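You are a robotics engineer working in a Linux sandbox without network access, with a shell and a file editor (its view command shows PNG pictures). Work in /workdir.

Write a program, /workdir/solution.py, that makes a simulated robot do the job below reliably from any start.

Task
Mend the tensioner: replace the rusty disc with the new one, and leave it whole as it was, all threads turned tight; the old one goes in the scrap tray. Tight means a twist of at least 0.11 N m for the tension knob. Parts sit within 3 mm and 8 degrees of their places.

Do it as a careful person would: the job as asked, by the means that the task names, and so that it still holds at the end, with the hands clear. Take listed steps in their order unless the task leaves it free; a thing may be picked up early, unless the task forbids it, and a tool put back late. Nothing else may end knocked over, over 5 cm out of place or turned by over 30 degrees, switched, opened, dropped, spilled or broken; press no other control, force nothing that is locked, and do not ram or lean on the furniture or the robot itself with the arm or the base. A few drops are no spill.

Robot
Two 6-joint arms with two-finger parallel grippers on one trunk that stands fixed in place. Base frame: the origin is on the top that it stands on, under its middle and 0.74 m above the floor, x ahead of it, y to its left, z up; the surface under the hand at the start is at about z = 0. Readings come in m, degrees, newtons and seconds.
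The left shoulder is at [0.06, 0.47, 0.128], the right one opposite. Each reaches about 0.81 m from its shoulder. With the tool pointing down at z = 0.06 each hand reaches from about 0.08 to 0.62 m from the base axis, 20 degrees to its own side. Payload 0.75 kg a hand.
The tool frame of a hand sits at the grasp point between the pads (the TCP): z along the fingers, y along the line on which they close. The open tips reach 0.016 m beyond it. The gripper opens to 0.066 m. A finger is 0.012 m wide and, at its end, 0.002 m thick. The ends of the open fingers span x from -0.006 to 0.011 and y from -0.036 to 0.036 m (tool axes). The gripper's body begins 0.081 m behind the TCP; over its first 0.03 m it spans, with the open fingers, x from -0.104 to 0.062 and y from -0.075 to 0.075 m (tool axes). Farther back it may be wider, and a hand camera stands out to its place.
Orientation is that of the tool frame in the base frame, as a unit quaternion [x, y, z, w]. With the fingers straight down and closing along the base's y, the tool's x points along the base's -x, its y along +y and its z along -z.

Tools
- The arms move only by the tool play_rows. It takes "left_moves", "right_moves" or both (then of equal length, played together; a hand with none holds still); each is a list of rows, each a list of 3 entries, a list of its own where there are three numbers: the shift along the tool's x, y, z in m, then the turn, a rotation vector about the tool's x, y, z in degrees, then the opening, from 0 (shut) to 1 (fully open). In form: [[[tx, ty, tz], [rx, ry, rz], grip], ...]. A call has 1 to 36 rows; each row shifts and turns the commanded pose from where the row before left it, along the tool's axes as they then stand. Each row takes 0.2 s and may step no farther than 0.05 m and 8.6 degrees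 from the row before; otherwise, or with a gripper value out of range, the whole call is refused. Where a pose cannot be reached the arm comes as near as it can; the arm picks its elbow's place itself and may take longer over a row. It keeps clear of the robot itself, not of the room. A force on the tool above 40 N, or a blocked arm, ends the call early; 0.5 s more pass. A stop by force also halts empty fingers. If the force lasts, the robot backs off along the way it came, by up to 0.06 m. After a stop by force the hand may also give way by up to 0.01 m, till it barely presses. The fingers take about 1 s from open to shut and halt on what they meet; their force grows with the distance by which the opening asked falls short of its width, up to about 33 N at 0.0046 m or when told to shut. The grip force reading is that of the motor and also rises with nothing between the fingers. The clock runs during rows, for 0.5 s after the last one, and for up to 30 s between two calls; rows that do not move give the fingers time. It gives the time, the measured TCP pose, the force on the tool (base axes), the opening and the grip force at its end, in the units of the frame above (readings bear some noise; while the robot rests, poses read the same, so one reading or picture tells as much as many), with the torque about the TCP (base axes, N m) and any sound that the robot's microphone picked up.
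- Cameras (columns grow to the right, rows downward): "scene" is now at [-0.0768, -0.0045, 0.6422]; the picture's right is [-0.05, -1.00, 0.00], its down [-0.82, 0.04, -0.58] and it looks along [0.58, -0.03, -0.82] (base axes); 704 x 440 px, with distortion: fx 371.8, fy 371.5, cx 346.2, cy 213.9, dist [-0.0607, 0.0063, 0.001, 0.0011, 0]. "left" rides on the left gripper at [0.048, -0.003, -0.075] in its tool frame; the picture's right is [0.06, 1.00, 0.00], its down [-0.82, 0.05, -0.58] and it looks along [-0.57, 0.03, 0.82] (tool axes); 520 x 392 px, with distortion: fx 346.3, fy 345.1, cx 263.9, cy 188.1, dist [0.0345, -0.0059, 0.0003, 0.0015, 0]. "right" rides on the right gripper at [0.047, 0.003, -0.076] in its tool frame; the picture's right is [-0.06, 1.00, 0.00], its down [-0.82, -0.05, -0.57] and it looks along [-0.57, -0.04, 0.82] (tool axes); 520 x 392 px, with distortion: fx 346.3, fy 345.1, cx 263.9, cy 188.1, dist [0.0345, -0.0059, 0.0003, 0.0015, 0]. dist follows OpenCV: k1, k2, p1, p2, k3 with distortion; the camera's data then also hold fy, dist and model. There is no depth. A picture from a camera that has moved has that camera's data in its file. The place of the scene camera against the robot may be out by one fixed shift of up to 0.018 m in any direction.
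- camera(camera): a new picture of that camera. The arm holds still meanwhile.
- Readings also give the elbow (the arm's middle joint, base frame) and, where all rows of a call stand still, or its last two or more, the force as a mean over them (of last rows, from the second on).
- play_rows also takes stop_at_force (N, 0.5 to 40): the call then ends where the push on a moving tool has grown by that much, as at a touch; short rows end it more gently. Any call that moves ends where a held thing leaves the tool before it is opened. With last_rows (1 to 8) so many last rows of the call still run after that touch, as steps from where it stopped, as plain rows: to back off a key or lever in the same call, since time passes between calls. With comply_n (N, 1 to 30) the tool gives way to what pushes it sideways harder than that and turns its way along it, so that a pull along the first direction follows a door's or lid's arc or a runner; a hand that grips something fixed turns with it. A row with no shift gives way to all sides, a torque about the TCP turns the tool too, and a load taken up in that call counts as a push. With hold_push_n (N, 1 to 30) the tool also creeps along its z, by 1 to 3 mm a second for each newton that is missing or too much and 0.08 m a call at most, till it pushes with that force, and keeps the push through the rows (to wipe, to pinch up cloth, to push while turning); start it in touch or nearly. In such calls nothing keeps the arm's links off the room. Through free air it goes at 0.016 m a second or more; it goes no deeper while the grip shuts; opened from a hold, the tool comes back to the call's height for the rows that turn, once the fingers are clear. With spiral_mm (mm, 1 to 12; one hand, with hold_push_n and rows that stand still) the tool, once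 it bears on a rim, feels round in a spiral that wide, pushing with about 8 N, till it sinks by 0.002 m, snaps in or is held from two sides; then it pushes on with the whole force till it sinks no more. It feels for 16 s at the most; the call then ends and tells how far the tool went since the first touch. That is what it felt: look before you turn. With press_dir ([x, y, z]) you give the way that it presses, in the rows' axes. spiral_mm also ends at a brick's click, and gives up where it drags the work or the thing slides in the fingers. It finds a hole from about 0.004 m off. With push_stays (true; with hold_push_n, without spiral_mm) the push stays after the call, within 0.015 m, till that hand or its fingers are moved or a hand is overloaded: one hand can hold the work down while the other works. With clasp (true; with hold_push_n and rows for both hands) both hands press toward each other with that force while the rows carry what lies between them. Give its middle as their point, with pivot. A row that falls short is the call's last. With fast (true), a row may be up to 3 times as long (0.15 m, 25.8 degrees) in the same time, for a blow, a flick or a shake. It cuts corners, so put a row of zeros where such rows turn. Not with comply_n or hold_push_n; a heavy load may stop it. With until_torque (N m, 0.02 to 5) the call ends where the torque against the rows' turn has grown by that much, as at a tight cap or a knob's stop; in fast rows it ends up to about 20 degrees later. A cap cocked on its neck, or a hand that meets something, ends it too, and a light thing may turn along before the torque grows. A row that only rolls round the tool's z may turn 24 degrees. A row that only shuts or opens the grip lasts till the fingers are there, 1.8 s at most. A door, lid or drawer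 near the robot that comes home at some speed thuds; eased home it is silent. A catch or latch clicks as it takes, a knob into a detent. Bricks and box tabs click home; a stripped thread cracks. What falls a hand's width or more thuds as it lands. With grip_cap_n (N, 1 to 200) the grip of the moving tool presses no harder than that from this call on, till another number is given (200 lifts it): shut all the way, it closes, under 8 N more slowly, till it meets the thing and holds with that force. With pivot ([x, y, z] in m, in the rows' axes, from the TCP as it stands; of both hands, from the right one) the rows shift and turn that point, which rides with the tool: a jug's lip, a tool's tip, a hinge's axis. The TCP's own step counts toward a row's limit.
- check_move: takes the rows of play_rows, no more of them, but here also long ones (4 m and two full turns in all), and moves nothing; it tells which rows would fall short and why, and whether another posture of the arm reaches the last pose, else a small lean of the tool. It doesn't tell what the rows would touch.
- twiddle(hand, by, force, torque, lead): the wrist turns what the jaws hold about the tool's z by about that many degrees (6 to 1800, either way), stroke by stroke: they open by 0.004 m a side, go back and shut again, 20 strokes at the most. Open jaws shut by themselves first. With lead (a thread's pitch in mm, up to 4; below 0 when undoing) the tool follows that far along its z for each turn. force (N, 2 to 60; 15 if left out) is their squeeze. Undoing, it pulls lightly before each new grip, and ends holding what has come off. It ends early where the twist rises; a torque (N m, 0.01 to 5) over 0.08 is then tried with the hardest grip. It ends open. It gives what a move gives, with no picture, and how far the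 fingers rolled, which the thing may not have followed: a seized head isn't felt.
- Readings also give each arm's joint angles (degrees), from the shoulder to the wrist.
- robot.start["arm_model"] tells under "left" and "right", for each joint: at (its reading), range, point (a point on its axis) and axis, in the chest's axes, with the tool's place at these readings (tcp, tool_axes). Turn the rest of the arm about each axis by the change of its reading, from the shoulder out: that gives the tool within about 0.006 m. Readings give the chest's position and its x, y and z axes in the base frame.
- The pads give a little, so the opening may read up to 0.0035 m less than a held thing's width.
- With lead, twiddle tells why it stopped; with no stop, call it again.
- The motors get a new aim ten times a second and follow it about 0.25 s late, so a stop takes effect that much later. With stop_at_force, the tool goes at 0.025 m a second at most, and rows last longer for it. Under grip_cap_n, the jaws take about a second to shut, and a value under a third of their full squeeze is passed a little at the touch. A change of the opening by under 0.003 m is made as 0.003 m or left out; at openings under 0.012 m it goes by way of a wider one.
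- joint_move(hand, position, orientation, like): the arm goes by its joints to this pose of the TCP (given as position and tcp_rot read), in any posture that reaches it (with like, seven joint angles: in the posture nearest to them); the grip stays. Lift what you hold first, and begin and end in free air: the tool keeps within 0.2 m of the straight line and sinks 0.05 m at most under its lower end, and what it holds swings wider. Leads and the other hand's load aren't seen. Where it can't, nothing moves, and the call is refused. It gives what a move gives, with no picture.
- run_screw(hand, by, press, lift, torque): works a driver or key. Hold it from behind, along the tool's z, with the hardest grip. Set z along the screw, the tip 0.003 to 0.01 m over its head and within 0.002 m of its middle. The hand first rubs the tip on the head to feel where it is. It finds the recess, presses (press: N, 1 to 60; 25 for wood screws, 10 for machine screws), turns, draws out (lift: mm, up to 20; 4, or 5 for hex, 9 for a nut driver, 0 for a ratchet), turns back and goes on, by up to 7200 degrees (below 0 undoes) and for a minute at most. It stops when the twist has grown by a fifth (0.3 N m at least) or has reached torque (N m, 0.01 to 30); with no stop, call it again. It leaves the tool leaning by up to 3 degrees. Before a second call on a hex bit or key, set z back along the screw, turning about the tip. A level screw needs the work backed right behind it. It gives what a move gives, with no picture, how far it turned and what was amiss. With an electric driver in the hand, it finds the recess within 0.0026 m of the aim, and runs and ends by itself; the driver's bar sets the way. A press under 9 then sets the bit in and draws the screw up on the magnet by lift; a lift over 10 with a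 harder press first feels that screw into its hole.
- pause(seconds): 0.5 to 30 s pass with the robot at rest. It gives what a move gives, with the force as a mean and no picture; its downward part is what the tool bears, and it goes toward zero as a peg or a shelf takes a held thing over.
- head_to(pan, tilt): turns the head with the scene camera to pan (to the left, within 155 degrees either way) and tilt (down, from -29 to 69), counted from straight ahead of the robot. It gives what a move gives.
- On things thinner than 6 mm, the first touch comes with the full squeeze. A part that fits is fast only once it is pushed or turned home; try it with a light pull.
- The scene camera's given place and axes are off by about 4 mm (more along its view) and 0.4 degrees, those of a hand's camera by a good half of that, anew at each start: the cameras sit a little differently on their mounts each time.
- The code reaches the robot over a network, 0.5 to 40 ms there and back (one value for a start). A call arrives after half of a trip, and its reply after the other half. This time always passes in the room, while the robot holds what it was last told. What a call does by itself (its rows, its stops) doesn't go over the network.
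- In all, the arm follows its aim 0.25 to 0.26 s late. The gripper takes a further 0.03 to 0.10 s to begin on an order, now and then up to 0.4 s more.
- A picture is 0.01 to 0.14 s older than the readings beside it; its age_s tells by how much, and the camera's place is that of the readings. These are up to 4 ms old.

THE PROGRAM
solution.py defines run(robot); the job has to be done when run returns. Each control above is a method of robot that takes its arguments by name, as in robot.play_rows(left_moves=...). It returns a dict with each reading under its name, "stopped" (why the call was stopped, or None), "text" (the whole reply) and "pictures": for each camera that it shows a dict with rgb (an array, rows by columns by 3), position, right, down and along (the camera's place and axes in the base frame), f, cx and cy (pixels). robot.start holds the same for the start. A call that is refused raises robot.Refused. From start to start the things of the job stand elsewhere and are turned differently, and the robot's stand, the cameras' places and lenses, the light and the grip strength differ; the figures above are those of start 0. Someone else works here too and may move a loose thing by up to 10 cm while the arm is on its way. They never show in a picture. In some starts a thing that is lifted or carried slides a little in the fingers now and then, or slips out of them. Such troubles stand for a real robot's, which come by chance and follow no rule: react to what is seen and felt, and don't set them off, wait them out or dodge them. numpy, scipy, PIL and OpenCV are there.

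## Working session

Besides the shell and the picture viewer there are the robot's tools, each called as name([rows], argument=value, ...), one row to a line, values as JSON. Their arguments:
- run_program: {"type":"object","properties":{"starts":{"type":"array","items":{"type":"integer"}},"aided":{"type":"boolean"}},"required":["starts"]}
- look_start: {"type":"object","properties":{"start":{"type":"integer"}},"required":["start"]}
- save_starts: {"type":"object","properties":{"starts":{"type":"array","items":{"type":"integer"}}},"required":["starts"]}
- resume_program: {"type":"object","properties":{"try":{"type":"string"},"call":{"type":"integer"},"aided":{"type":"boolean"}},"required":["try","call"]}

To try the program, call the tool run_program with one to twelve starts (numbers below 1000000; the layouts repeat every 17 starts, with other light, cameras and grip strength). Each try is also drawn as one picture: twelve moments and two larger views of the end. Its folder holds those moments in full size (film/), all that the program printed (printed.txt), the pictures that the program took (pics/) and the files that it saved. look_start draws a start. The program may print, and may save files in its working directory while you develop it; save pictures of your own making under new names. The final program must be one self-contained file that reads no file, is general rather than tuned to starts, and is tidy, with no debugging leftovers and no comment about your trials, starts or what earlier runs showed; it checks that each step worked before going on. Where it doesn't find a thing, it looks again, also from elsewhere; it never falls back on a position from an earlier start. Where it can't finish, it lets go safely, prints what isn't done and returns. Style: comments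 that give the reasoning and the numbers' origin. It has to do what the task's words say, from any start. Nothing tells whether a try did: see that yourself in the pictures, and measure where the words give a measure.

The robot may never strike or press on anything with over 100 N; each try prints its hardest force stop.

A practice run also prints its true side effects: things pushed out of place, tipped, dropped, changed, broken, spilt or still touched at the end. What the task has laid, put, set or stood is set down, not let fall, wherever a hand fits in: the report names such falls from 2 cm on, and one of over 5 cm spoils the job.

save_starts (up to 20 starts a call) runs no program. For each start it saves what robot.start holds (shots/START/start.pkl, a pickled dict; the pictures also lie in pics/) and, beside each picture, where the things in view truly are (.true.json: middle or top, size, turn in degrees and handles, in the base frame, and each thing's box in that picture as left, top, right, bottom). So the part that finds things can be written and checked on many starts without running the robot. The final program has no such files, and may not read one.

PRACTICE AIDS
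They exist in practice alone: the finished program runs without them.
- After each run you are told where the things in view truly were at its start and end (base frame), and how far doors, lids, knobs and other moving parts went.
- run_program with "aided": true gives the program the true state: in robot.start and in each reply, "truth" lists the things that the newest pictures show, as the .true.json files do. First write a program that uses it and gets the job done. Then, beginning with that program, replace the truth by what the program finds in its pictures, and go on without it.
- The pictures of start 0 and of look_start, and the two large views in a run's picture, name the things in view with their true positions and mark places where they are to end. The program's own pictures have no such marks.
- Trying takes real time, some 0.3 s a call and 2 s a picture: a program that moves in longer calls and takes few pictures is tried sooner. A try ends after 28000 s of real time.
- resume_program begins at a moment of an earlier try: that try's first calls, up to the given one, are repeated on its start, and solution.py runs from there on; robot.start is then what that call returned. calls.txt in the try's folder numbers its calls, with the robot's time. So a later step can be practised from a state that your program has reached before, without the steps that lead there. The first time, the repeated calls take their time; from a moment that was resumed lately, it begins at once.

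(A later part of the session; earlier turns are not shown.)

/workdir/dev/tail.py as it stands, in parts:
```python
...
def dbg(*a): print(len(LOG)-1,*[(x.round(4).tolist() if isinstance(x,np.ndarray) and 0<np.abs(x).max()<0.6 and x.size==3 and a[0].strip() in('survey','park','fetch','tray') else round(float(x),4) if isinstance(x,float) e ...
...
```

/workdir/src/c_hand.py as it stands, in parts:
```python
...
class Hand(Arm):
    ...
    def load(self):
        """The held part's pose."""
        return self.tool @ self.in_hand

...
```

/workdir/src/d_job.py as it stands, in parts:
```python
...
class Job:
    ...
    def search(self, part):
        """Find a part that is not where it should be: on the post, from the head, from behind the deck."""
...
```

View /workdir/runs/023_start602/film.png

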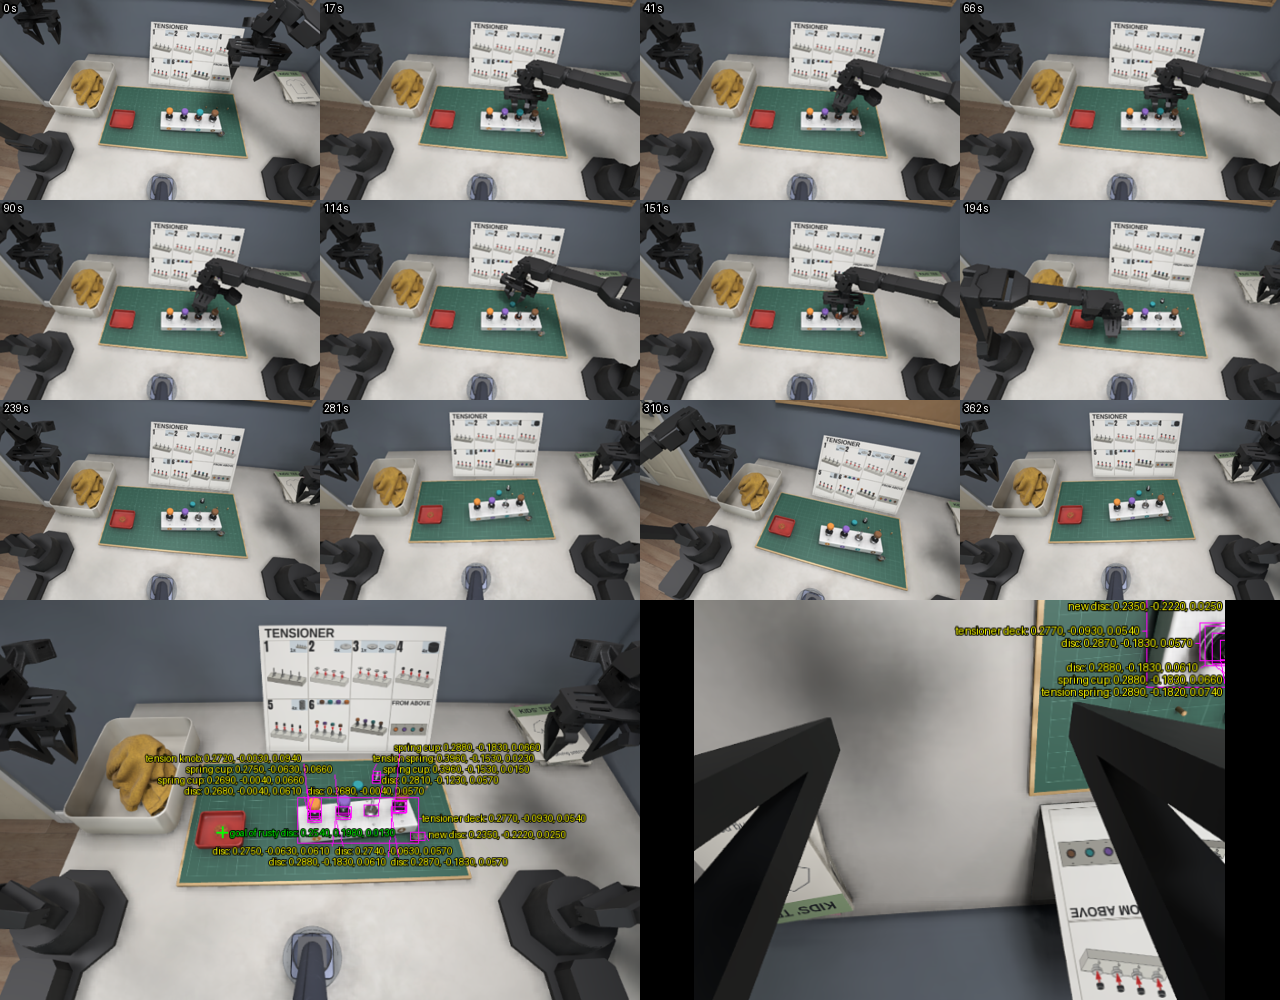

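```bash
cd /workdir && ls runs/023_start602/pics | sed -n '1,200p' | tr '\n' ' ' | cut -c1-1500; echo; grep -v "       move" runs/023_start606/dbg.txt | cut -c1-190 | sed -n '/=== step 5/,$p' | grep -v "skew" | head -90
```

```text
000_left.json 000_left.png 000_right.json 000_right.png 000_scene.json 000_scene.png 004_scene.json 004_scene.png 006_right.json 006_right.png 009_right.json 009_right.png 011_right.json 011_right.png 013_right.json 013_right.png 022_right.json 022_right.png 031_right.json 031_right.png 040_right.json 040_right.png 052_right.json 052_right.png 059_right.json 059_right.png 068_right.json 068_right.png 080_right.json 080_right.png 088_right.json 088_right.png 090_right.json 090_right.png 100_right.json 100_right.png 107_right.json 107_right.png 110_right.json 110_right.png 118_right.json 118_right.png 122_right.json 122_right.png 128_right.json 128_right.png 135_left.json 135_left.png 137_left.json 137_left.png 139_left.json 139_left.png 141_left.json 141_left.png 144_left.json 144_left.png 149_left.json 149_left.png 152_left.json 152_left.png 155_left.json 155_left.png 161_left.json 161_left.png 166_right.json 166_right.png 169_scene.json 169_scene.png 171_right.json 171_right.png 173_right.json 173_right.png 175_right.json 175_right.png 177_scene.json 177_scene.png 179_right.json 179_right.png 181_right.json 181_right.png 183_right.json 183_right.png 185_right.json 185_right.png 189_scene.json 189_scene.png 191_right.json 191_right.png 193_right.json 193_right.png 195_right.json 195_right.png 197_scene.json 197_scene.png 199_right.json 199_right.png 201_right.json 201_right.png 203_right.json 203_right.png 205_right.json 205_right.png 209_scene.json 209_scene.png 211_right.js

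134 === step 5 213.2
136   fetch new disc right [0.166, -0.266, 0.019] 0.5371 0.0 0.0304
138   seen new disc 19.0846 [-0.67  1.85  0.08] 48 1.0
140   seen new disc 19.0614 [-0.08  0.41 -0.02] 48 1.0
142   seen new disc 19.0121 [-0.42  0.06 -0.05] 48 1.0
145   grip new disc 228.0 [-0.28 -0.36  0.4 ] w 0.0296 F [ 0.6  0.6 -0.2]
147   in hand [ 3.64  0.   13.93] [ 3.67 -0.05 13.98] 28 0.82
149   deck [ 0.23  0.23 -0.07] [0.   0.   0.08] 54 0.4 [nan 1.  0.9]
149   in hand [ 3.67 -0.05 13.98] [ 3.73 -0.04 13.97] 13 0.38
154 !! play_rows 243.2 ["stopped in row 9 (right hand): the force on the tool changed by as much as was asked; the commanded pose now lies on the row's line, as far along as t"]
154   probe new disc 1.5169
156   deck [ 0.02 -0.37 -0.  ] [-0.    0.    0.03] 59 0.41 [nan 1.  0.9]
156   in hand [ 3.73 -0.04 13.97] [ 4.32 -0.03 13.8 ] 14 0.41
159 !! play_rows 250.8 ["stopped in row 10 (right hand): the force on the tool changed by as much as was asked; the commanded pose now lies on the row's line, as far along as "]
159   probe new disc 1.1484
161   deck [-0.25  0.08  0.05] [-0.    0.   -0.06] 57 0.41 [nan  1.  1.]
161   in hand [ 4.32 -0.03 13.8 ] [ 4.76 -0.03 13.2 ] 15 0.44
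165 !! play_rows 259.8 ["stopped in row 9 (right hand): the force on the tool changed by as much as was asked; the commanded pose now lies on the row's line, as far along as t"]
165   probe new disc 0.0039
167   deck [ 0.29  0.14 -0.02] [ 0.    0.   -0.09] 56 0.41 [nan  1.  1.]
167   in hand [ 4.76 -0.03 13.2 ] [ 5.03 -0.02 12.84] 15 0.44
169 !! play_rows 265.8 ["stopped in row 8 (right hand): the force on the tool changed by as much as was asked; the commanded pose now lies on the row's line, as far along as t"]
169   probe new disc -0.2826
171   deck [ 0.28 -0.05 -0.01] [-0.    0.    0.04] 56 0.41 [nan 1.  0.9]
171   in hand [ 5.03 -0.02 12.84] [ 5.12 -0.   12.76] 14 0.41
174 !! play_rows 273.6 ["stopped in row 9 (right hand): the force on the tool changed by as much as was asked; the commanded pose now lies on the row's line, as far along as t"]
174   probe new disc -0.4815
176   deck [-0.35  0.    0.02] [-0.    0.   -0.04] 74 0.48 [nan  1.  1.]
176   in hand [ 5.12 -0.   12.76] [ 5.24  0.   12.58] 14 0.41
178 !! play_rows 279.7 ["stopped in row 8 (right hand): the force on the tool changed by as much as was asked; the commanded pose now lies on the row's line, as far along as t"]
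178   probe new disc -0.5092
180   deck [-0.19  0.07 -0.02] [0.   0.   0.04] 70 0.47 [nan 1.  0.9]
180   in hand [ 5.24  0.   12.58] [ 5.45  0.02 12.5 ] 15 0.44
185 !! play_rows 289.3 ["stopped in row 6 (right hand): the force on the tool changed by as much as was asked; the commanded pose now lies on the row's line, as far along as t"]
185   probe new disc -1.5479
187   deck [ 0.4  -0.15 -0.04] [0.  0.  0.1] 56 0.4 [nan 1.  0.9]
187   in hand [ 5.45  0.02 12.5 ] [ 6.57  0.05 13.08] 9 0.27
189 !! play_rows 295.5 ['stopped in row 7 (right hand): the held thing left the tool; the commanded pose is now the measured one']
189 HITCH the new disc slipped
199   survey [0.2184, -0.0439, 0.009] [0.0, 0.0, 0.2322] new True
201   deck [-0.11 -0.06  0.05] [-0.    0.    0.27] 72 0.55 [nan 1.  0.9]
206   grip new disc 319.3 [ 0.23 -0.35 -0.96] w 0.0055 F [ 0.4  2.  -0.3]
206 HITCH the new disc is not between the jaws
217   survey [0.2187, -0.044, 0.009] [0.0, 0.0, 0.3139] new True
219       spot [ 0.16 -0.26  0.02] 0.6899218
221   seen new disc 18.969 [ 4.24  5.73 -0.03] 6 0.12
225 HITCH the new disc is not in sight or not in reach
234   survey [0.2184, -0.0441, 0.009] [0.0, 0.0, 0.1471] new True
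236   deck [-0.13 -0.11 -0.08] [0.   0.   0.25] 85 0.56 [nan 1.  0.9]
241   grip new disc 369.3 [-0.39 -0.33 -0.84] w 0.0055 F [1.7 1.6 0.1]
241 HITCH the new disc is not between the jaws
252   survey [0.2188, -0.0442, 0.009] [0.0, 0.0, 0.1241] new True
254       spot [ 0.16 -0.26  0.02] 0.69767374
254       spot [ 0.08 -0.31  0.01] 0.49915934
256   seen new disc 19.1079 [7.54 1.78 0.11] 3 0.06
258   seen new disc -0.1185 [-6.74 -1.32 -0.12] 5 0.1
262 HITCH the new disc is not in sight or not in reach
271   survey [0.2184, -0.0441, 0.009] [0.0, 0.0, 0.3074] new True
273   deck [-0.04 -0.32  0.04] [-0.   0.   0.3] 85 0.57 [nan 1.  0.9]
278   grip new disc 421.9 [-2.06 -0.4  -0.63] w 0.0055 F [0.6 0.8 0.4]
278 HITCH the new disc is not between the jaws
278 === step 6 421.9
278 === step 7 421.9
```

View /workdir/runs/023_start606/film.png

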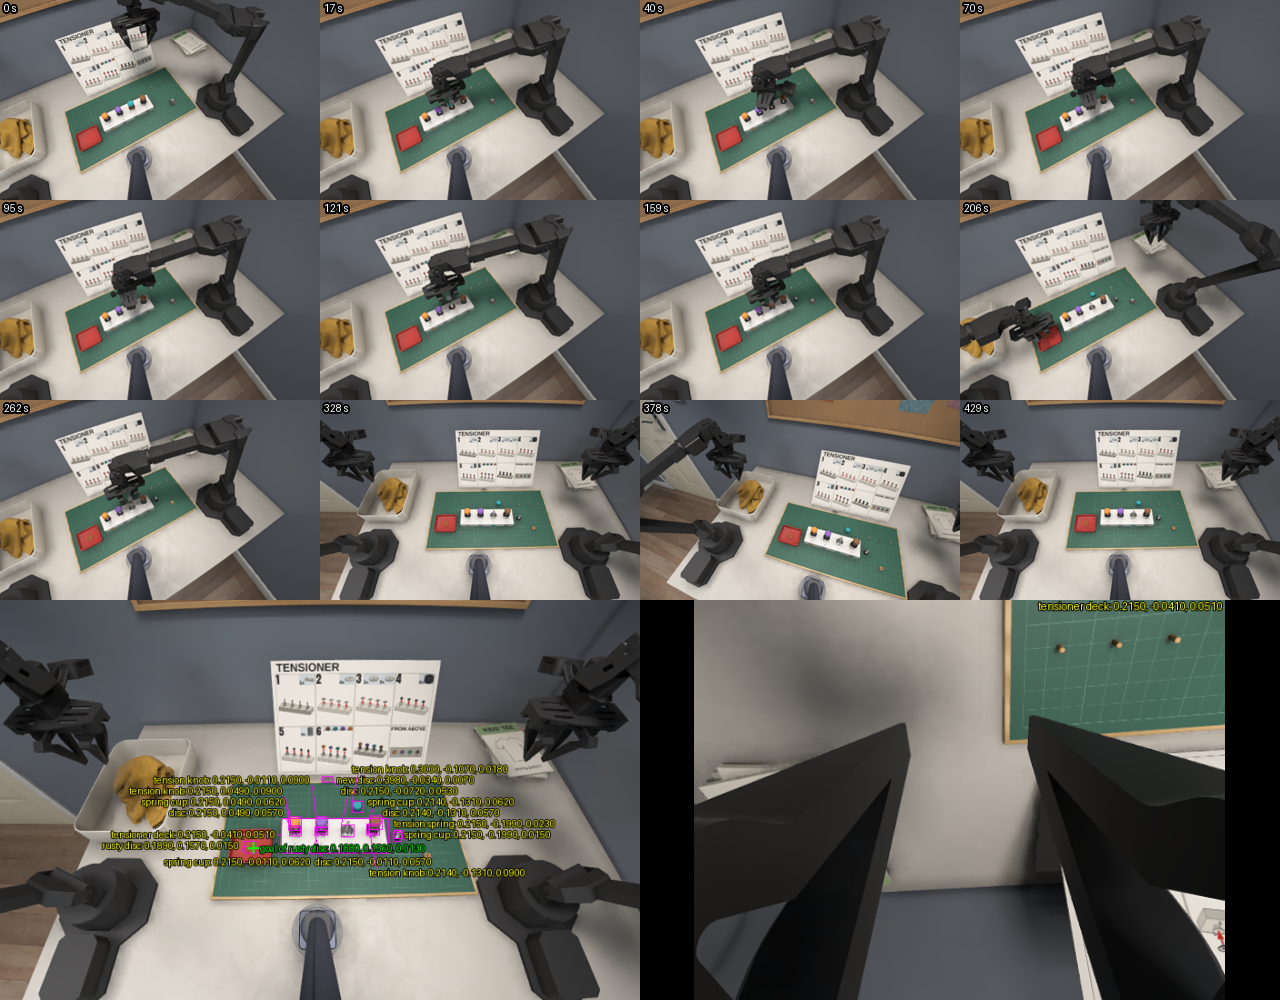

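```bash
cd /workdir && cat dev/lib.py | head -60; sed -n '/^148 /,/^190 /p' runs/023_start606/dbg.txt | cut -c1-120 | grep -v '!!'
```

```text
import sys, glob, pickle, json, time
sys.path.insert(0,'/workdir/dev')
from ld import *
for f in sorted(glob.glob('/workdir/src/[a-y]_*.py')): exec(compile(open(f).read(),f,'exec'),globals())
def given(p):
    M=np.array([p['right'],p['down'],p['along']]).T; U,_,Vt=np.linalg.svd(M); return pose(p['position'],U@Vt)
def shot(n):
    st=pickle.load(open(f'/workdir/shots/{n}/start.pkl','rb'))
    tr=json.load(open(glob.glob(f'/workdir/shots/{n}/pics/*scene*.true.json')[0]))['things']
    return st,tr
SHOTS=sorted(int(d.split('/')[-1]) for d in glob.glob('/workdir/shots/*'))
def overlay(pic,items=(),sc=2,box=None):
    im=(255*np.clip(pic.rgb/255.,0,1)**0.7).astype('u1'); im[pic.hidden>0]=(im[pic.hidden>0]*0.7+[0,0,50]).astype('u1')
    im=cv2.resize(im,None,fx=sc,fy=sc,interpolation=cv2.INTER_CUBIC)
    for shape,T in items:
        for P,N,a,b in shape(apply(inv(T),pic.eye)):
            for uv in pic.project(apply(T,P)): cv2.circle(im,tuple(int(v) for v in (uv+.5)*sc),1,(255,255,0),-1)
    if box is not None: im=im[box[1]*sc:box[3]*sc,box[0]*sc:box[2]*sc]
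    return im
def dbg(*a): print(*a)
def plot(x,y,c=None,size=(300,300),title=''):
    im=np.full((size[1],size[0],3),255,'u1'); x=np.asarray(x,float);y=np.asarray(y,float)
    lo=np.array([x.min(),y.min()]);hi=np.array([x.max(),y.max()])+1e-9
    f=lambda a,b:(int(10+(a-lo[0])/(hi[0]-lo[0])*(size[0]-20)),int(size[1]-10-(b-lo[1])/(hi[1]-lo[1])*(size[1]-40)))
    cv2.line(im,f(lo[0],0),f(hi[0],0),(200,200,200));cv2.line(im,f(0,lo[1]),f(0,hi[1]),(200,200,200))
    for i,(a,b) in enumerate(zip(x,y)): cv2.circle(im,f(a,b),2,[(0,0,255),(255,0,0),(0,150,0),(0,0,0)][int(c[i])%4 if c is not None else 0],-1)
    cv2.putText(im,f'{title} x {lo[0]:.2f}..{hi[0]:.2f} y {lo[1]:.2f}..{hi[1]:.2f}',(20,14),0,0.4,(0,0,0),1); return im
def keep(*a): pass
def pics(run):
    L=load(run); out={}
    for i,(n,k,r) in enumerate(L):
        if 'kept' in r:
            K=r['kept']; sd=K.get('side','right'); pic=Picture(r['pictures'][sd],K['tool']@K['mount'],K['gains']); hide_fingers(pic,K['tool'],K['width']); pic.K=K; pic.raw=r['pictures'][sd]['rgb']; pic.truth=r.get('truth'); out[i]=pic
    return out
148        move r 23 [ 1.92  0.44 -2.3 ] F [ 0.8 -1.  -0.1] 
149   deck [ 0.23  0.23 -0.07] [0.   0.   0.08] 54 0.4 [nan 1.  0.9]
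149   in hand [ 3.67 -0.05 13.98] [ 3.73 -0.04 13.97] 13 0.38
150        move r 5 [ 1.31  0.37 -1.79] F [-1.1 -2.2 -0.7] 
151        move r 4 [ 0.61 -0.63 -0.59] F [ 0.  -0.3  0.5] 
152        move r 4 [0.81 1.67 1.01] F [-0.5 -1.  -0.2] 
153        move r 4 [-0.29 -0.63  0.11] F [-0.4 -0.2 -0.7] 
154        move r 16 [-0.59 -0.23 -6.49] F [-0.5 -1.3 -0.6] *
154   probe new disc 1.5169
155        move r 9 [-0.39  0.27 -0.19] F [0.7 1.  0.2] 
156   deck [ 0.02 -0.37 -0.  ] [-0.    0.    0.03] 59 0.41 [nan 1.  0.9]
156   in hand [ 3.73 -0.04 13.97] [ 4.32 -0.03 13.8 ] 14 0.41
157        move r 5 [ 0.2  -1.   -1.47] F [-0.2  0.2  0.7] 
158        move r 4 [-0.2  -0.5   0.13] F [1.  0.7 1. ] 
159        move r 16 [-0.5  -1.2  -6.87] F [-0.2 -0.5  0.9] *
159   probe new disc 1.1484
160        move r 9 [ 0.42 -0.5   1.63] F [ 1.2  0.7 -0.2] 
161   deck [-0.25  0.08  0.05] [-0.    0.   -0.06] 57 0.41 [nan  1.  1.]
161   in hand [ 4.32 -0.03 13.8 ] [ 4.76 -0.03 13.2 ] 15 0.44
162        move r 5 [ 0.14  0.1  -2.11] F [0.6 1.6 0.2] 
163        move r 4 [ 0.44  0.9  -0.51] F [-1.1 -2.1 -0.7] 
164        move r 4 [-0.26 -0.2  -0.61] F [-0.8  0.3  0.5] 
165        move r 17 [-0.36 -0.7  -8.01] F [0.4 0.1 1.9] *
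165   probe new disc 0.0039
166        move r 9 [ 0.31 -0.02  1.79] F [0.9 1.  0.6] 
167   deck [ 0.29  0.14 -0.02] [ 0.    0.   -0.09] 56 0.41 [nan  1.  1.]
167   in hand [ 4.76 -0.03 13.2 ] [ 5.03 -0.02 12.84] 15 0.44
168        move r 5 [0.59 0.4  0.2 ] F [-0.3 -0.5 -0.9] 
169        move r 16 [ 0.29  0.2  -8.3 ] F [0.3 1.3 1.6] *
169   probe new disc -0.2826
170        move r 9 [-0.33  2.11  0.4 ] F [-1.1 -1.8 -1.4] 
171   deck [ 0.28 -0.05 -0.01] [-0.    0.    0.04] 56 0.41 [nan 1.  0.9]
171   in hand [ 5.03 -0.02 12.84] [ 5.12 -0.   12.76] 14 0.41
172        move r 5 [-1.66  0.34 -2.28] F [ 0.3  0.4 -0.6] 
173        move r 4 [ 0.14 -0.06 -0.38] F [-0.9 -0.8 -0.9] 
174        move r 17 [-0.26  0.94 -8.48] F [-0.8 -2.3 -1. ] *
174   probe new disc -0.4815
175        move r 9 [-1.76 -1.06  1.82] F [0.6 2.6 0.6] 
176   deck [-0.35  0.    0.02] [-0.    0.   -0.04] 74 0.48 [nan  1.  1.]
176   in hand [ 5.12 -0.   12.76] [ 5.24  0.   12.58] 14 0.41
177        move r 5 [-0.53 -0.1   0.15] F [1.4 0.9 0.1] 
178        move r 16 [-0.53 -0.4  -8.55] F [-0.1 -0.9  0.6] *
178   probe new disc -0.5092
179        move r 9 [-0.7  -0.16  1.35] F [ 0.6 -0.2 -0.8] 
180   deck [-0.19  0.07 -0.02] [0.   0.   0.04] 70 0.47 [nan 1.  0.9]
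180   in hand [ 5.24  0.   12.58] [ 5.45  0.02 12.5 ] 15 0.44
181        move r 5 [ 0.35  0.37 -1.15] F [ 0.9  1.2 -0.1] 
182        move r 4 [-0.35 -1.03 -1.05] F [-0.4  0.4 -0.7] 
183        move r 4 [-0.65  0.97 -0.05] F [ 0.7 -0.1 -0.3] 
184        move r 4 [-0.65 -0.23  0.95] F [0.8 1.8 0.2] 
185        move r 15 [-0.25  2.27 -9.55] F [-1.5 -4.3 -1.2] *
185   probe new disc -1.5479
186        move r 9 [-0.37  0.88  0.95] F [ 0.6 -0.8 -0.3] 
187   deck [ 0.4  -0.15 -0.04] [0.  0.  0.1] 56 0.4 [nan 1.  0.9]
187   in hand [ 5.45  0.02 12.5 ] [ 6.57  0.05 13.08] 9 0.27
188        move r 5 [ 0.36  0.05 -0.59] F [ 0.2  0.  -1. ] 
189 HITCH the new disc slipped
191        move r 6 [1.2  0.1  1.56] F [-0.6  0.1 -1.3] *
192        move r 15 [0.5  0.8  1.94] F [-1.1 -0.3  0.8] 
194        move r 17 [ 7.28 -0.69 -2.11] F [-1.6 -3.3 -2.9] 
195   skew right [ 1.66  0.96 -0.42] [ 0.   0.  -1.2] [ 0.28  0.55 -0.24] [0. 0. 0. 0.]
196        move r 5 [ 1.8  -2.13 -0.65] F [ 0.2 -0.1  0.9] 
197   skew right [ 1.46  0.96 -0.52] [ 0.    0.   -1.05] [ 0.04  0.3  -0.15] [0. 0. 0. 0.]
198        move r 5 [ 0.4  -2.85  2.2 ] F [ 0.8  1.3 -0.3] 
199   skew right [ 1.64  0.97 -0.81] [ 0.    0.   -1.13] [-0.06  0.15  0.09] [0. 0. 0. 0.]
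199   survey [0.2184, -0.0439, 0.009] [0.0, 0.0, 0.2322] new True
200        move r 5 [2.24 0.89 2.18] F [-1.6 -2.2 -0.9] 
201   deck [-0.11 -0.06  0.05] [-0.    0.    0.27] 72 0.55 [nan 1.  0.9]
202        move r 10 [0.33 0.85 1.44] F [-0.1  0.1 -1.1] 
203        move r 4 [0.63 0.05 1.24] F [ 0.1  0.1 -0.6] 
204        move r 4 [-0.27 -0.75 -1.66] F [-0.5  1.2 -1.1] 
205        move r 4 [0.63 0.25 0.94] F [-0.2 -0.7 -1.6] 
206   grip new disc 319.3 [ 0.23 -0.35 -0.96] w 0.0055 F [ 0.4  2.  -0.3]
206 HITCH the new disc is not between the jaws
208        move r 9 [ 0.2  -0.1  -2.26] F [ 0.4  0.8 -0.7] *
209        move r 15 [ 0.1   1.8  -0.87] F [-1.5 -0.9  0.4] 
212        move r 17 [ 5.68 -0.98 -0.62] F [-0.3 -0.6  0.2] 
213   skew right [ 1.71  0.92 -0.3 ] [ 0.    0.   -1.31] [1.58 0.19 0.17] [0. 0. 0. 0.]
214        move r 5 [ 2.27 -2.2   0.76] F [0.5 3.7 2.7] 
215   skew right [ 1.56  1.11 -0.34] [ 0.    0.   -1.11] [ 1.15 -0.46 -0.2 ] [0. 0. 0. 0.]
216        move r 5 [ 2.05 -0.12  2.96] F [-1.2 -0.2 -0.3] 
217   survey [0.2187, -0.044, 0.009] [0.0, 0.0, 0.3139] new True
218        move r 14 [-0.3   0.5  -0.49] F [-0.2 -1.2 -0.3] 
219       spot [ 0.16 -0.26  0.02] 0.6899218
220        move r 12 [ 1.3  -0.28  1.96] F [-0.1  0.9 -1. ] 
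221   seen new disc 18.969 [ 4.24  5.73 -0.03] 6 0.12
222        move r 10 [ 5.02 -3.   -0.84] F [1.  1.2 1. ] 
224        move r 7 [ 0.67  1.   -2.24] F [-0.6 -0.2 -0.8] 
225 HITCH the new disc is not in sight or not in reach
226        move r 15 [-1.6  -0.4  -1.49] F [0.2 0.4 0.7] 
229        move r 17 [ 5.9   0.43 -0.24] F [-0.8 -1.8 -3.2] 
230   skew right [ 1.56  0.98 -0.62] [ 0.    0.   -1.31] [-0.2  0.9  0.2] [0. 0. 0. 0.]
231        move r 5 [ 4.45 -2.23  0.36] F [1.  1.6 1.6] 
232   skew right [ 1.56  0.98 -0.65] [ 0.    0.   -1.17] [-0.25  0.99 -0.14] [0. 0. 0. 0.]
233        move r 5 [ 1.08 -0.84  0.92] F [-0.3  1.3 -0.6] 
234   skew right [ 1.3   0.82 -0.93] [ 0.    0.   -1.49] [-0.65  0.85  0.32] [0. 0. 0. 0.]
234   survey [0.2184, -0.0441, 0.009] [0.0, 0.0, 0.1471] new True
235        move r 5 [ 0.63 -0.74  1.04] F [ 0.5  1.3 -0.4] 
236   deck [-0.13 -0.11 -0.08] [0.   0.   0.25] 85 0.56 [nan 1.  0.9]
237        move r 10 [0.51 0.87 0.46] F [-0.2  0.9 -0.8] 
238        move r 4 [ 0.31 -0.53 -0.64] F [-1.  -1.5 -0.6] 
239        move r 4 [0.71 0.27 1.16] F [ 0.5  1.4 -1.1] 
240        move r 4 [-0.49 -0.53 -0.64] F [ 1.4  1.  -0.1] 
241   grip new disc 369.3 [-0.39 -0.33 -0.84] w 0.0055 F [1.7 1.6 0.1]
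241 HITCH the new disc is not between the jaws
243        move r 9 [ 0.   -0.7  -0.64] F [ 0.5  1.3 -0.5] *
244        move r 15 [-1.2   1.    0.09] F [-0.4  0.6 -0.2] 
247        move r 17 [ 3.22  0.33 -0.46] F [-0.5 -1.1 -1.3] 
248   skew right [ 1.58  0.98 -0.59] [ 0.    0.   -1.21] [ 1.42 -0.29 -0.28] [0. 0. 0. 0.]
249        move r 5 [ 4.28 -2.44 -2.34] F [-0.2 -1.6 -1.4] 
250   skew right [ 1.5   0.99 -0.68] [ 0.    0.   -1.12] [ 1.37 -0.31 -0.08] [0. 0. 0. 0.]
251        move r 5 [ 1.49 -2.05  1.87] F [ 0.9 -0.1 -0.2] 
252   skew right [ 1.63  0.99 -0.88] [ 0.    0.   -1.33] [ 1.37 -0.63  0.21] [0. 0. 0. 0.]
252   survey [0.2188, -0.0442, 0.009] [0.0, 0.0, 0.1241] new True
253        move r 15 [-0.3   0.4  -1.47] F [0.4 0.4 1.7] 
254       spot [ 0.16 -0.26  0.02] 0.69767374
254       spot [ 0.08 -0.31  0.01] 0.49915934
255        move r 12 [3.   0.31 3.68] F [ 0.7 -0.3 -0.2] 
256   seen new disc 19.1079 [7.54 1.78 0.11] 3 0.06
257        move r 7 [ 0.04 -1.69 -1.21] F [ 0.3 -0.8 -0.1] 
258   seen new disc -0.1185 [-6.74 -1.32 -0.12] 5 0.1
259        move r 13 [3.59 0.06 0.98] F [-0.1 -0.5 -0.4] 
261        move r 7 [ 1.07  0.76 -1.42] F [-2.1 -3.6 -2.1] 
262 HITCH the new disc is not in sight or not in reach
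263        move r 15 [-0.6   0.    0.33] F [-0.3  0.4  0. ] 
266        move r 17 [ 5.2  -1.94 -0.92] F [1.6 0.9 0.2] 
267   skew right [ 1.56  1.04 -0.37] [ 0.    0.   -1.08] [-0.44  0.14 -0.26] [0. 0. 0. 0.]
268        move r 5 [ 3.79 -1.16 -0.67] F [-1.1 -0.7 -2.1] 
269   skew right [ 1.52  1.01 -0.5 ] [ 0.    0.   -1.01] [-0.04 -0.05 -0.07] [0. 0. 0. 0.]
270        move r 5 [ 0.86 -1.29  2.16] F [ 0.3  1.1 -0.5] 
271   skew right [ 1.57  0.93 -0.76] [ 0.    0.   -1.27] [-0.78 -0.23  0.27] [0. 0. 0. 0.]
271   survey [0.2184, -0.0441, 0.009] [0.0, 0.0, 0.3074] new True
272        move r 5 [ 2.08  0.91 -1.18] F [-0.6 -0.7 -0.7] 
273   deck [-0.04 -0.32  0.04] [-0.   0.   0.3] 85 0.57 [nan 1.  0.9]
274        move r 10 [ 1.94  0.   -0.13] F [-1.7 -0.5 -1.1] 
275        move r 4 [1.54 0.   0.47] F [ 0.4 -0.8 -1.1] 
276        move r 4 [-0.56 -0.3   0.37] F [-0.1  0.1 -0.3] 
277        move r 4 [-2.06  0.1  -0.33] F [0.6 1.6 0.2] 
278   grip new disc 421.9 [-2.06 -0.4  -0.63] w 0.0055 F [0.6 0.8 0.4]
278 HITCH the new disc is not between the jaws
278 === step 6 421.9
278 === step 7 421.9
280        move r 10 [ 0.4   0.9  -0.03] F [-0.1 -1.  -0.8] *
281        move r 15 [0.4  2.4  0.77] F [-1.  -0.2  0.1] 
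```

```bash
cd /workdir && cat > /tmp/a.py <<'E'
import pickle, numpy as np, cv2
L=pickle.load(open('runs/023_start606/log.pkl','rb'))
ims=[]
for i in (147,149,156,161,167,171,176,180,187):
    im=L[i][2]['pictures']['right']['rgb'][90:330,140:400].copy()
    im=cv2.resize(im,None,fx=1.6,fy=1.6,interpolation=cv2.INTER_CUBIC)
    cv2.putText(im,str(i),(5,20),0,0.7,(255,255,0),2); ims.append(im)
sheet=np.vstack([np.hstack(ims[k:k+3]) for k in (0,3,6)])
cv2.imwrite('/tmp/s606.png',sheet[...,::-1])
E
python /tmp/a.py
```

```text
(no output)
```

View /tmp/s606.png

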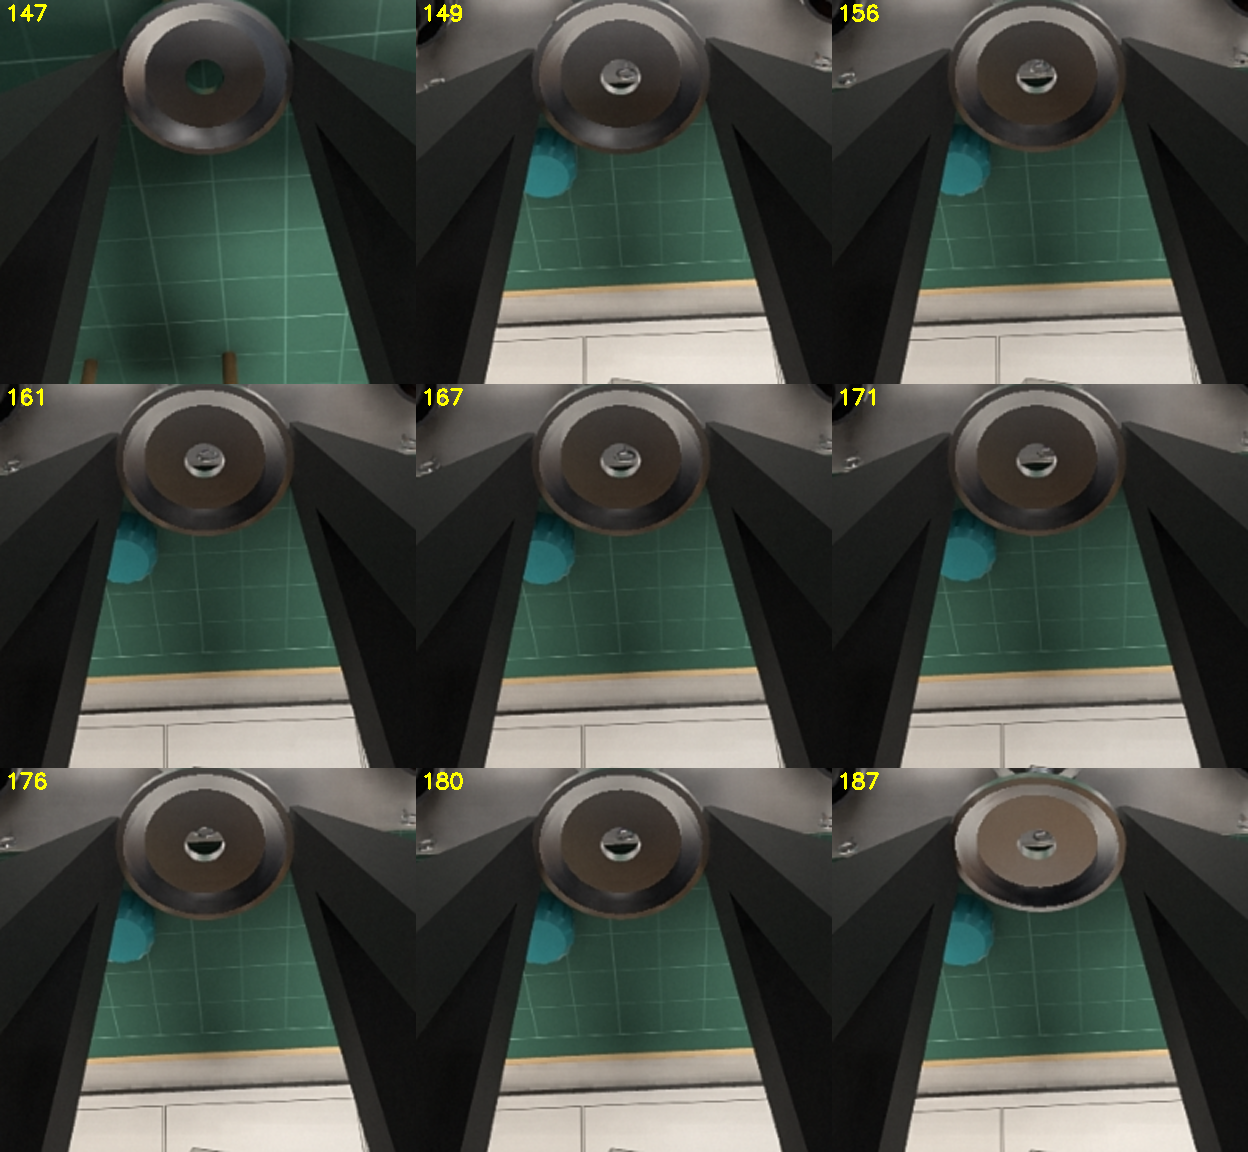

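```bash
cd /workdir && cat > /tmp/a.py <<'E'
import glob,re,numpy as np
np.set_printoptions(precision=1,suppress=True)
def vec(s): return np.array(s.split(),float)
for name in ('new disc','spring cup','knob'):
  print('==',name)
  for d in sorted(glob.glob('runs/020_start*')+glob.glob('runs/023_start*')):
    seq=[];last=None;lm=None
    for l in open(d+'/dbg.txt'):
        m=re.search(r'in hand \[(.*?)\] \[(.*?)\] (\d+) ([\d.]+)',l)
        if m: last=vec(m[2])-vec(m[1])
        m=re.search(r'move r \d+ \[(.*?)\]',l)
        if m: lm=vec(m[1])
        m=re.search(r'probe (.*) (-?[\d.]+)$',l)
        if m and m[1]==name: seq.append(f"({last[0]:+.1f},{last[2]:+.1f})[{lm[0]:+.1f} {lm[1]:+.1f}]>{float(m[2]):.1f}")
    print(d[-3:],' '.join(seq))
E
python /tmp/a.py
```

```text
== new disc
400 (+0.1,-0.1)[-0.0 +0.9]>-0.3 (-0.1,+0.1)[+0.7 +1.1]>2.1
404 (-0.2,+0.3)[-0.2 -0.4]>7.1
405 (-0.1,+0.1)[-0.2 +0.0]>7.0
407 (+0.0,+0.0)[+0.3 -0.7]>8.0
408 (-0.0,+0.1)[+0.5 +0.2]>8.1
409 (+0.2,-0.3)[+0.0 -0.4]>0.6 (+0.1,-0.1)[+0.5 +0.1]>7.1
410 (-0.0,-0.0)[-0.1 -0.1]>8.3
411 (+0.0,-0.1)[+0.5 +0.5]>1.4 (-0.2,+0.3)[+0.4 +0.6]>8.1
413 (-0.1,+0.2)[-0.3 -0.7]>8.3
414 (+0.2,-0.1)[+0.9 +0.3]>8.4
415 (-0.0,-0.0)[-1.2 +1.3]>0.5 (+0.1,-0.1)[-0.1 +1.4]>0.5 (+0.1,-0.2)[-0.7 -0.4]>0.8 (+0.0,+0.0)[+0.4 +0.5]>1.9
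416 (+0.2,-0.3)[+0.1 -0.8]>8.7
600 (+0.0,-0.1)[+3.2 +1.9]>0.8 (-0.1,+0.1)[+1.0 +0.8]>8.7
601 (+0.1,-0.7)[+0.4 +0.3]>-1.6 (+0.9,-0.4)[+0.7 +0.4]>1.1 (+1.0,-0.2)[-0.7 -0.3]>0.9 (+1.0,-0.1)[+0.1 +0.0]>0.4 (+1.0,-0.1)[+0.3 -0.2]>7.1
602 
603 (+0.3,-0.4)[+0.9 +0.7]>2.4 (-0.0,+0.0)[+0.2 +0.0]>0.9 (+0.0,-0.1)[-0.0 +1.3]>0.7 (+0.1,-0.1)[+1.2 +2.6]>-0.5 (+0.2,-0.0)[+0.1 +0.1]>0.4 (+0.1,+0.0)[-0.5 -0.1]>-0.1 (+0.1,-0.0)[+1.1 +0.6]>1.3 (+0.1,-0.1)[+0.2 +1.0]>0.5 (+0.0,-0.0)[+0.8 +2.0]>-0.1 (+0.1,-0.1)[+0.1 -0.1]>7.9
604 (+0.0,-0.0)[-0.7 +0.4]>1.2 (-0.1,+0.2)[-0.1 -0.3]>6.8
605 (-0.2,+0.4)[+0.3 +1.3]>-0.1 (-0.1,+0.1)[+0.1 +0.7]>8.3
606 (+0.1,-0.0)[-0.6 -0.2]>1.5 (+0.6,-0.2)[-0.5 -1.2]>1.1 (+0.4,-0.6)[-0.4 -0.7]>0.0 (+0.3,-0.4)[+0.3 +0.2]>-0.3 (+0.1,-0.1)[-0.3 +0.9]>-0.5 (+0.1,-0.2)[-0.5 -0.4]>-0.5 (+0.2,-0.1)[-0.2 +2.3]>-1.5
607 (-0.0,+0.1)[+0.1 +0.1]>6.8
608 (-0.2,+0.2)[+0.7 +0.5]>8.2
609 (-0.3,+0.4)[-0.2 -0.5]>7.5
610 (-0.2,-0.2)[-0.0 -0.7]>8.4
611 (-0.1,+0.1)[-0.2 -0.6]>8.1
== spring cup
400 (-0.1,-0.1)[+0.4 +0.5]>1.3 (+0.0,-0.0)[+0.5 +0.5]>2.0 (+0.0,-0.1)[+0.2 +0.4]>1.3 (+0.0,-0.0)[-0.0 +1.3]>2.5
404 (-0.1,-0.0)[-0.6 -0.3]>8.8
405 (+0.2,-0.0)[+1.4 +2.7]>1.4 (-0.1,-0.0)[-0.3 -0.4]>2.1
407 (-0.1,+0.1)[+2.1 +1.4]>0.9 (-0.1,+0.1)[+0.9 +2.8]>0.6 (-0.0,+0.1)[+0.6 +0.2]>8.5
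408 (+0.1,+0.0)[+0.1 -0.0]>6.2
409 (-0.2,+0.1)[-0.5 +0.3]>8.3
410 (+0.9,-0.0)[-0.5 +0.1]>3.7
411 (+0.2,-0.0)[+0.3 -0.1]>6.8
413 (+0.1,+0.0)[-0.4 -0.1]>8.5
414 (+0.5,+0.1)[+0.1 +0.7]>8.0
415 (+0.1,+0.1)[-0.5 -0.8]>1.5 (+0.2,+0.1)[-0.2 +0.4]>6.8
416 (+0.1,+0.0)[+0.4 +0.2]>6.4
600 (-0.3,+0.1)[+1.2 +2.0]>2.5 (+0.0,+0.1)[-0.7 +0.1]>8.3
601 (-0.1,-0.0)[+0.2 +0.5]>7.8
602 
603 (+0.2,-0.0)[-0.3 -0.4]>8.7 (-0.2,+0.1)[-0.1 +0.5]>6.6
604 (+0.2,-0.1)[+0.4 +0.8]>0.9 (+0.0,-0.0)[+0.5 +0.9]>1.1 (+0.0,-0.0)[+0.8 +1.7]>1.2 (-0.0,-0.0)[+0.3 +0.3]>7.9
605 (-0.1,-0.0)[+0.5 +0.2]>8.5
606 
607 (-0.1,+0.0)[+0.3 +0.8]>3.4 (-0.1,+0.0)[+1.8 +1.6]>1.2 (-0.0,+0.0)[+1.6 +2.5]>0.7 (-0.0,+0.0)[+0.4 +0.7]>8.9
608 (-0.2,-0.0)[+2.0 +1.3]>1.6 (-0.2,+0.0)[-0.3 +0.5]>8.6
609 (-0.2,-0.0)[-0.6 -0.2]>9.4
610 (-0.1,+0.1)[-0.6 +1.2]>1.9 (-0.1,+0.1)[-0.8 +0.0]>7.4
611 (+0.4,+0.0)[+0.1 +0.5]>8.9
== knob
400 (-0.2,+0.2)[+0.8 +1.0]>0.2 (-0.2,+0.2)[+0.3 +0.3]>0.3 (-0.0,+0.1)[+1.5 +0.7]>-0.1 (-0.2,+0.2)[-0.2 +1.1]>4.9
404 (-0.0,+0.5)[+0.8 +1.7]>-0.5 (-0.1,+0.4)[+1.2 +1.8]>0.2 (-0.2,+0.4)[+0.2 +0.4]>4.8
405 (-0.9,+0.4)[+0.1 +0.1]>3.5
407 (+0.0,+0.4)[+0.8 +0.4]>4.1
408 (-0.3,+0.4)[+0.5 -0.1]>4.5
409 (-0.1,+0.3)[+0.9 +0.8]>-0.2 (-0.2,+0.4)[+0.7 +0.8]>0.8 (-0.1,+0.3)[+0.5 +1.1]>-0.0 (-0.2,+0.2)[+0.7 +1.3]>0.8
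410 (+0.1,+0.3)[+0.5 +0.6]>0.6 (-0.0,+0.4)[+0.5 +0.0]>3.1
411 (-0.3,+0.3)[+0.5 +0.2]>4.1
413 (-0.1,+0.5)[-0.5 +0.9]>-0.5 (-0.2,+0.4)[-0.9 +0.2]>0.1 (-0.2,+0.3)[+0.1 +1.1]>0.9 (-0.2,+0.3)[+0.3 +1.6]>3.0
414 (+0.1,+0.4)[+0.2 +0.0]>-2.0 (+0.0,+0.5)[+2.3 -0.6]>-1.3 (+0.3,+0.3)[+1.3 +0.6]>-1.3 (+0.2,+0.4)[+0.7 -0.0]>-2.1
415 (-0.1,+0.5)[-0.3 -0.6]>-0.3 (-0.5,+0.6)[+0.1 +0.2]>2.0 (-0.0,+0.2)[+0.3 +0.4]>4.7
416 (+0.1,+0.4)[+0.8 -0.0]>4.4
600 (-0.0,+0.4)[+1.6 +1.2]>1.2 (-0.3,+0.1)[+0.3 -0.4]>4.6
601 (-0.2,+0.4)[-0.1 -0.2]>0.4 (-0.2,+0.4)[-0.1 -0.4]>0.7 (-0.3,+0.4)[-0.1 +0.6]>5.1
602 
603 (-0.2,+0.4)[+0.2 +2.2]>-0.7 (-0.2,+0.5)[-0.1 +0.9]>1.0 (-0.2,+0.4)[-0.2 +1.1]>1.7 (-0.1,+0.3)[-0.4 +0.9]>1.2 (-0.2,+0.2)[-0.8 +0.3]>5.6
604 (-0.1,+0.4)[+1.1 +1.2]>0.8 (-0.1,+0.2)[+0.0 -0.1]>0.4 (-0.2,+0.2)[+1.1 +0.9]>-0.1 (-0.2,+0.3)[+0.8 +0.6]>0.1 (-0.3,+0.4)[+0.1 +1.5]>1.1 (-0.0,+0.2)[+1.1 +1.6]>1.2 (-0.1,+0.2)[+1.6 +2.5]>0.8 (-0.2,+0.3)[+0.0 +2.1]>1.5 (-0.2,+0.3)[-0.2 +0.6]>5.9
605 (-0.2,+0.5)[+0.8 +0.8]>4.5
606 
607 (-0.2,+0.3)[+0.9 +0.5]>4.2
608 (-0.2,+0.5)[+0.1 +0.8]>-1.2 (-0.2,+0.5)[+0.3 +1.3]>1.9 (-0.1,+0.4)[+0.4 +1.8]>0.4 (-0.3,+0.4)[+0.3 -0.2]>4.9
609 (-0.4,+0.5)[+0.2 +0.5]>4.1
610 (-0.0,+0.3)[+0.5 +0.7]>2.1
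611 (-0.4,+0.4)[+0.1 +0.8]>-0.0 (-0.2,+0.3)[+0.3 -0.1]>4.8
```

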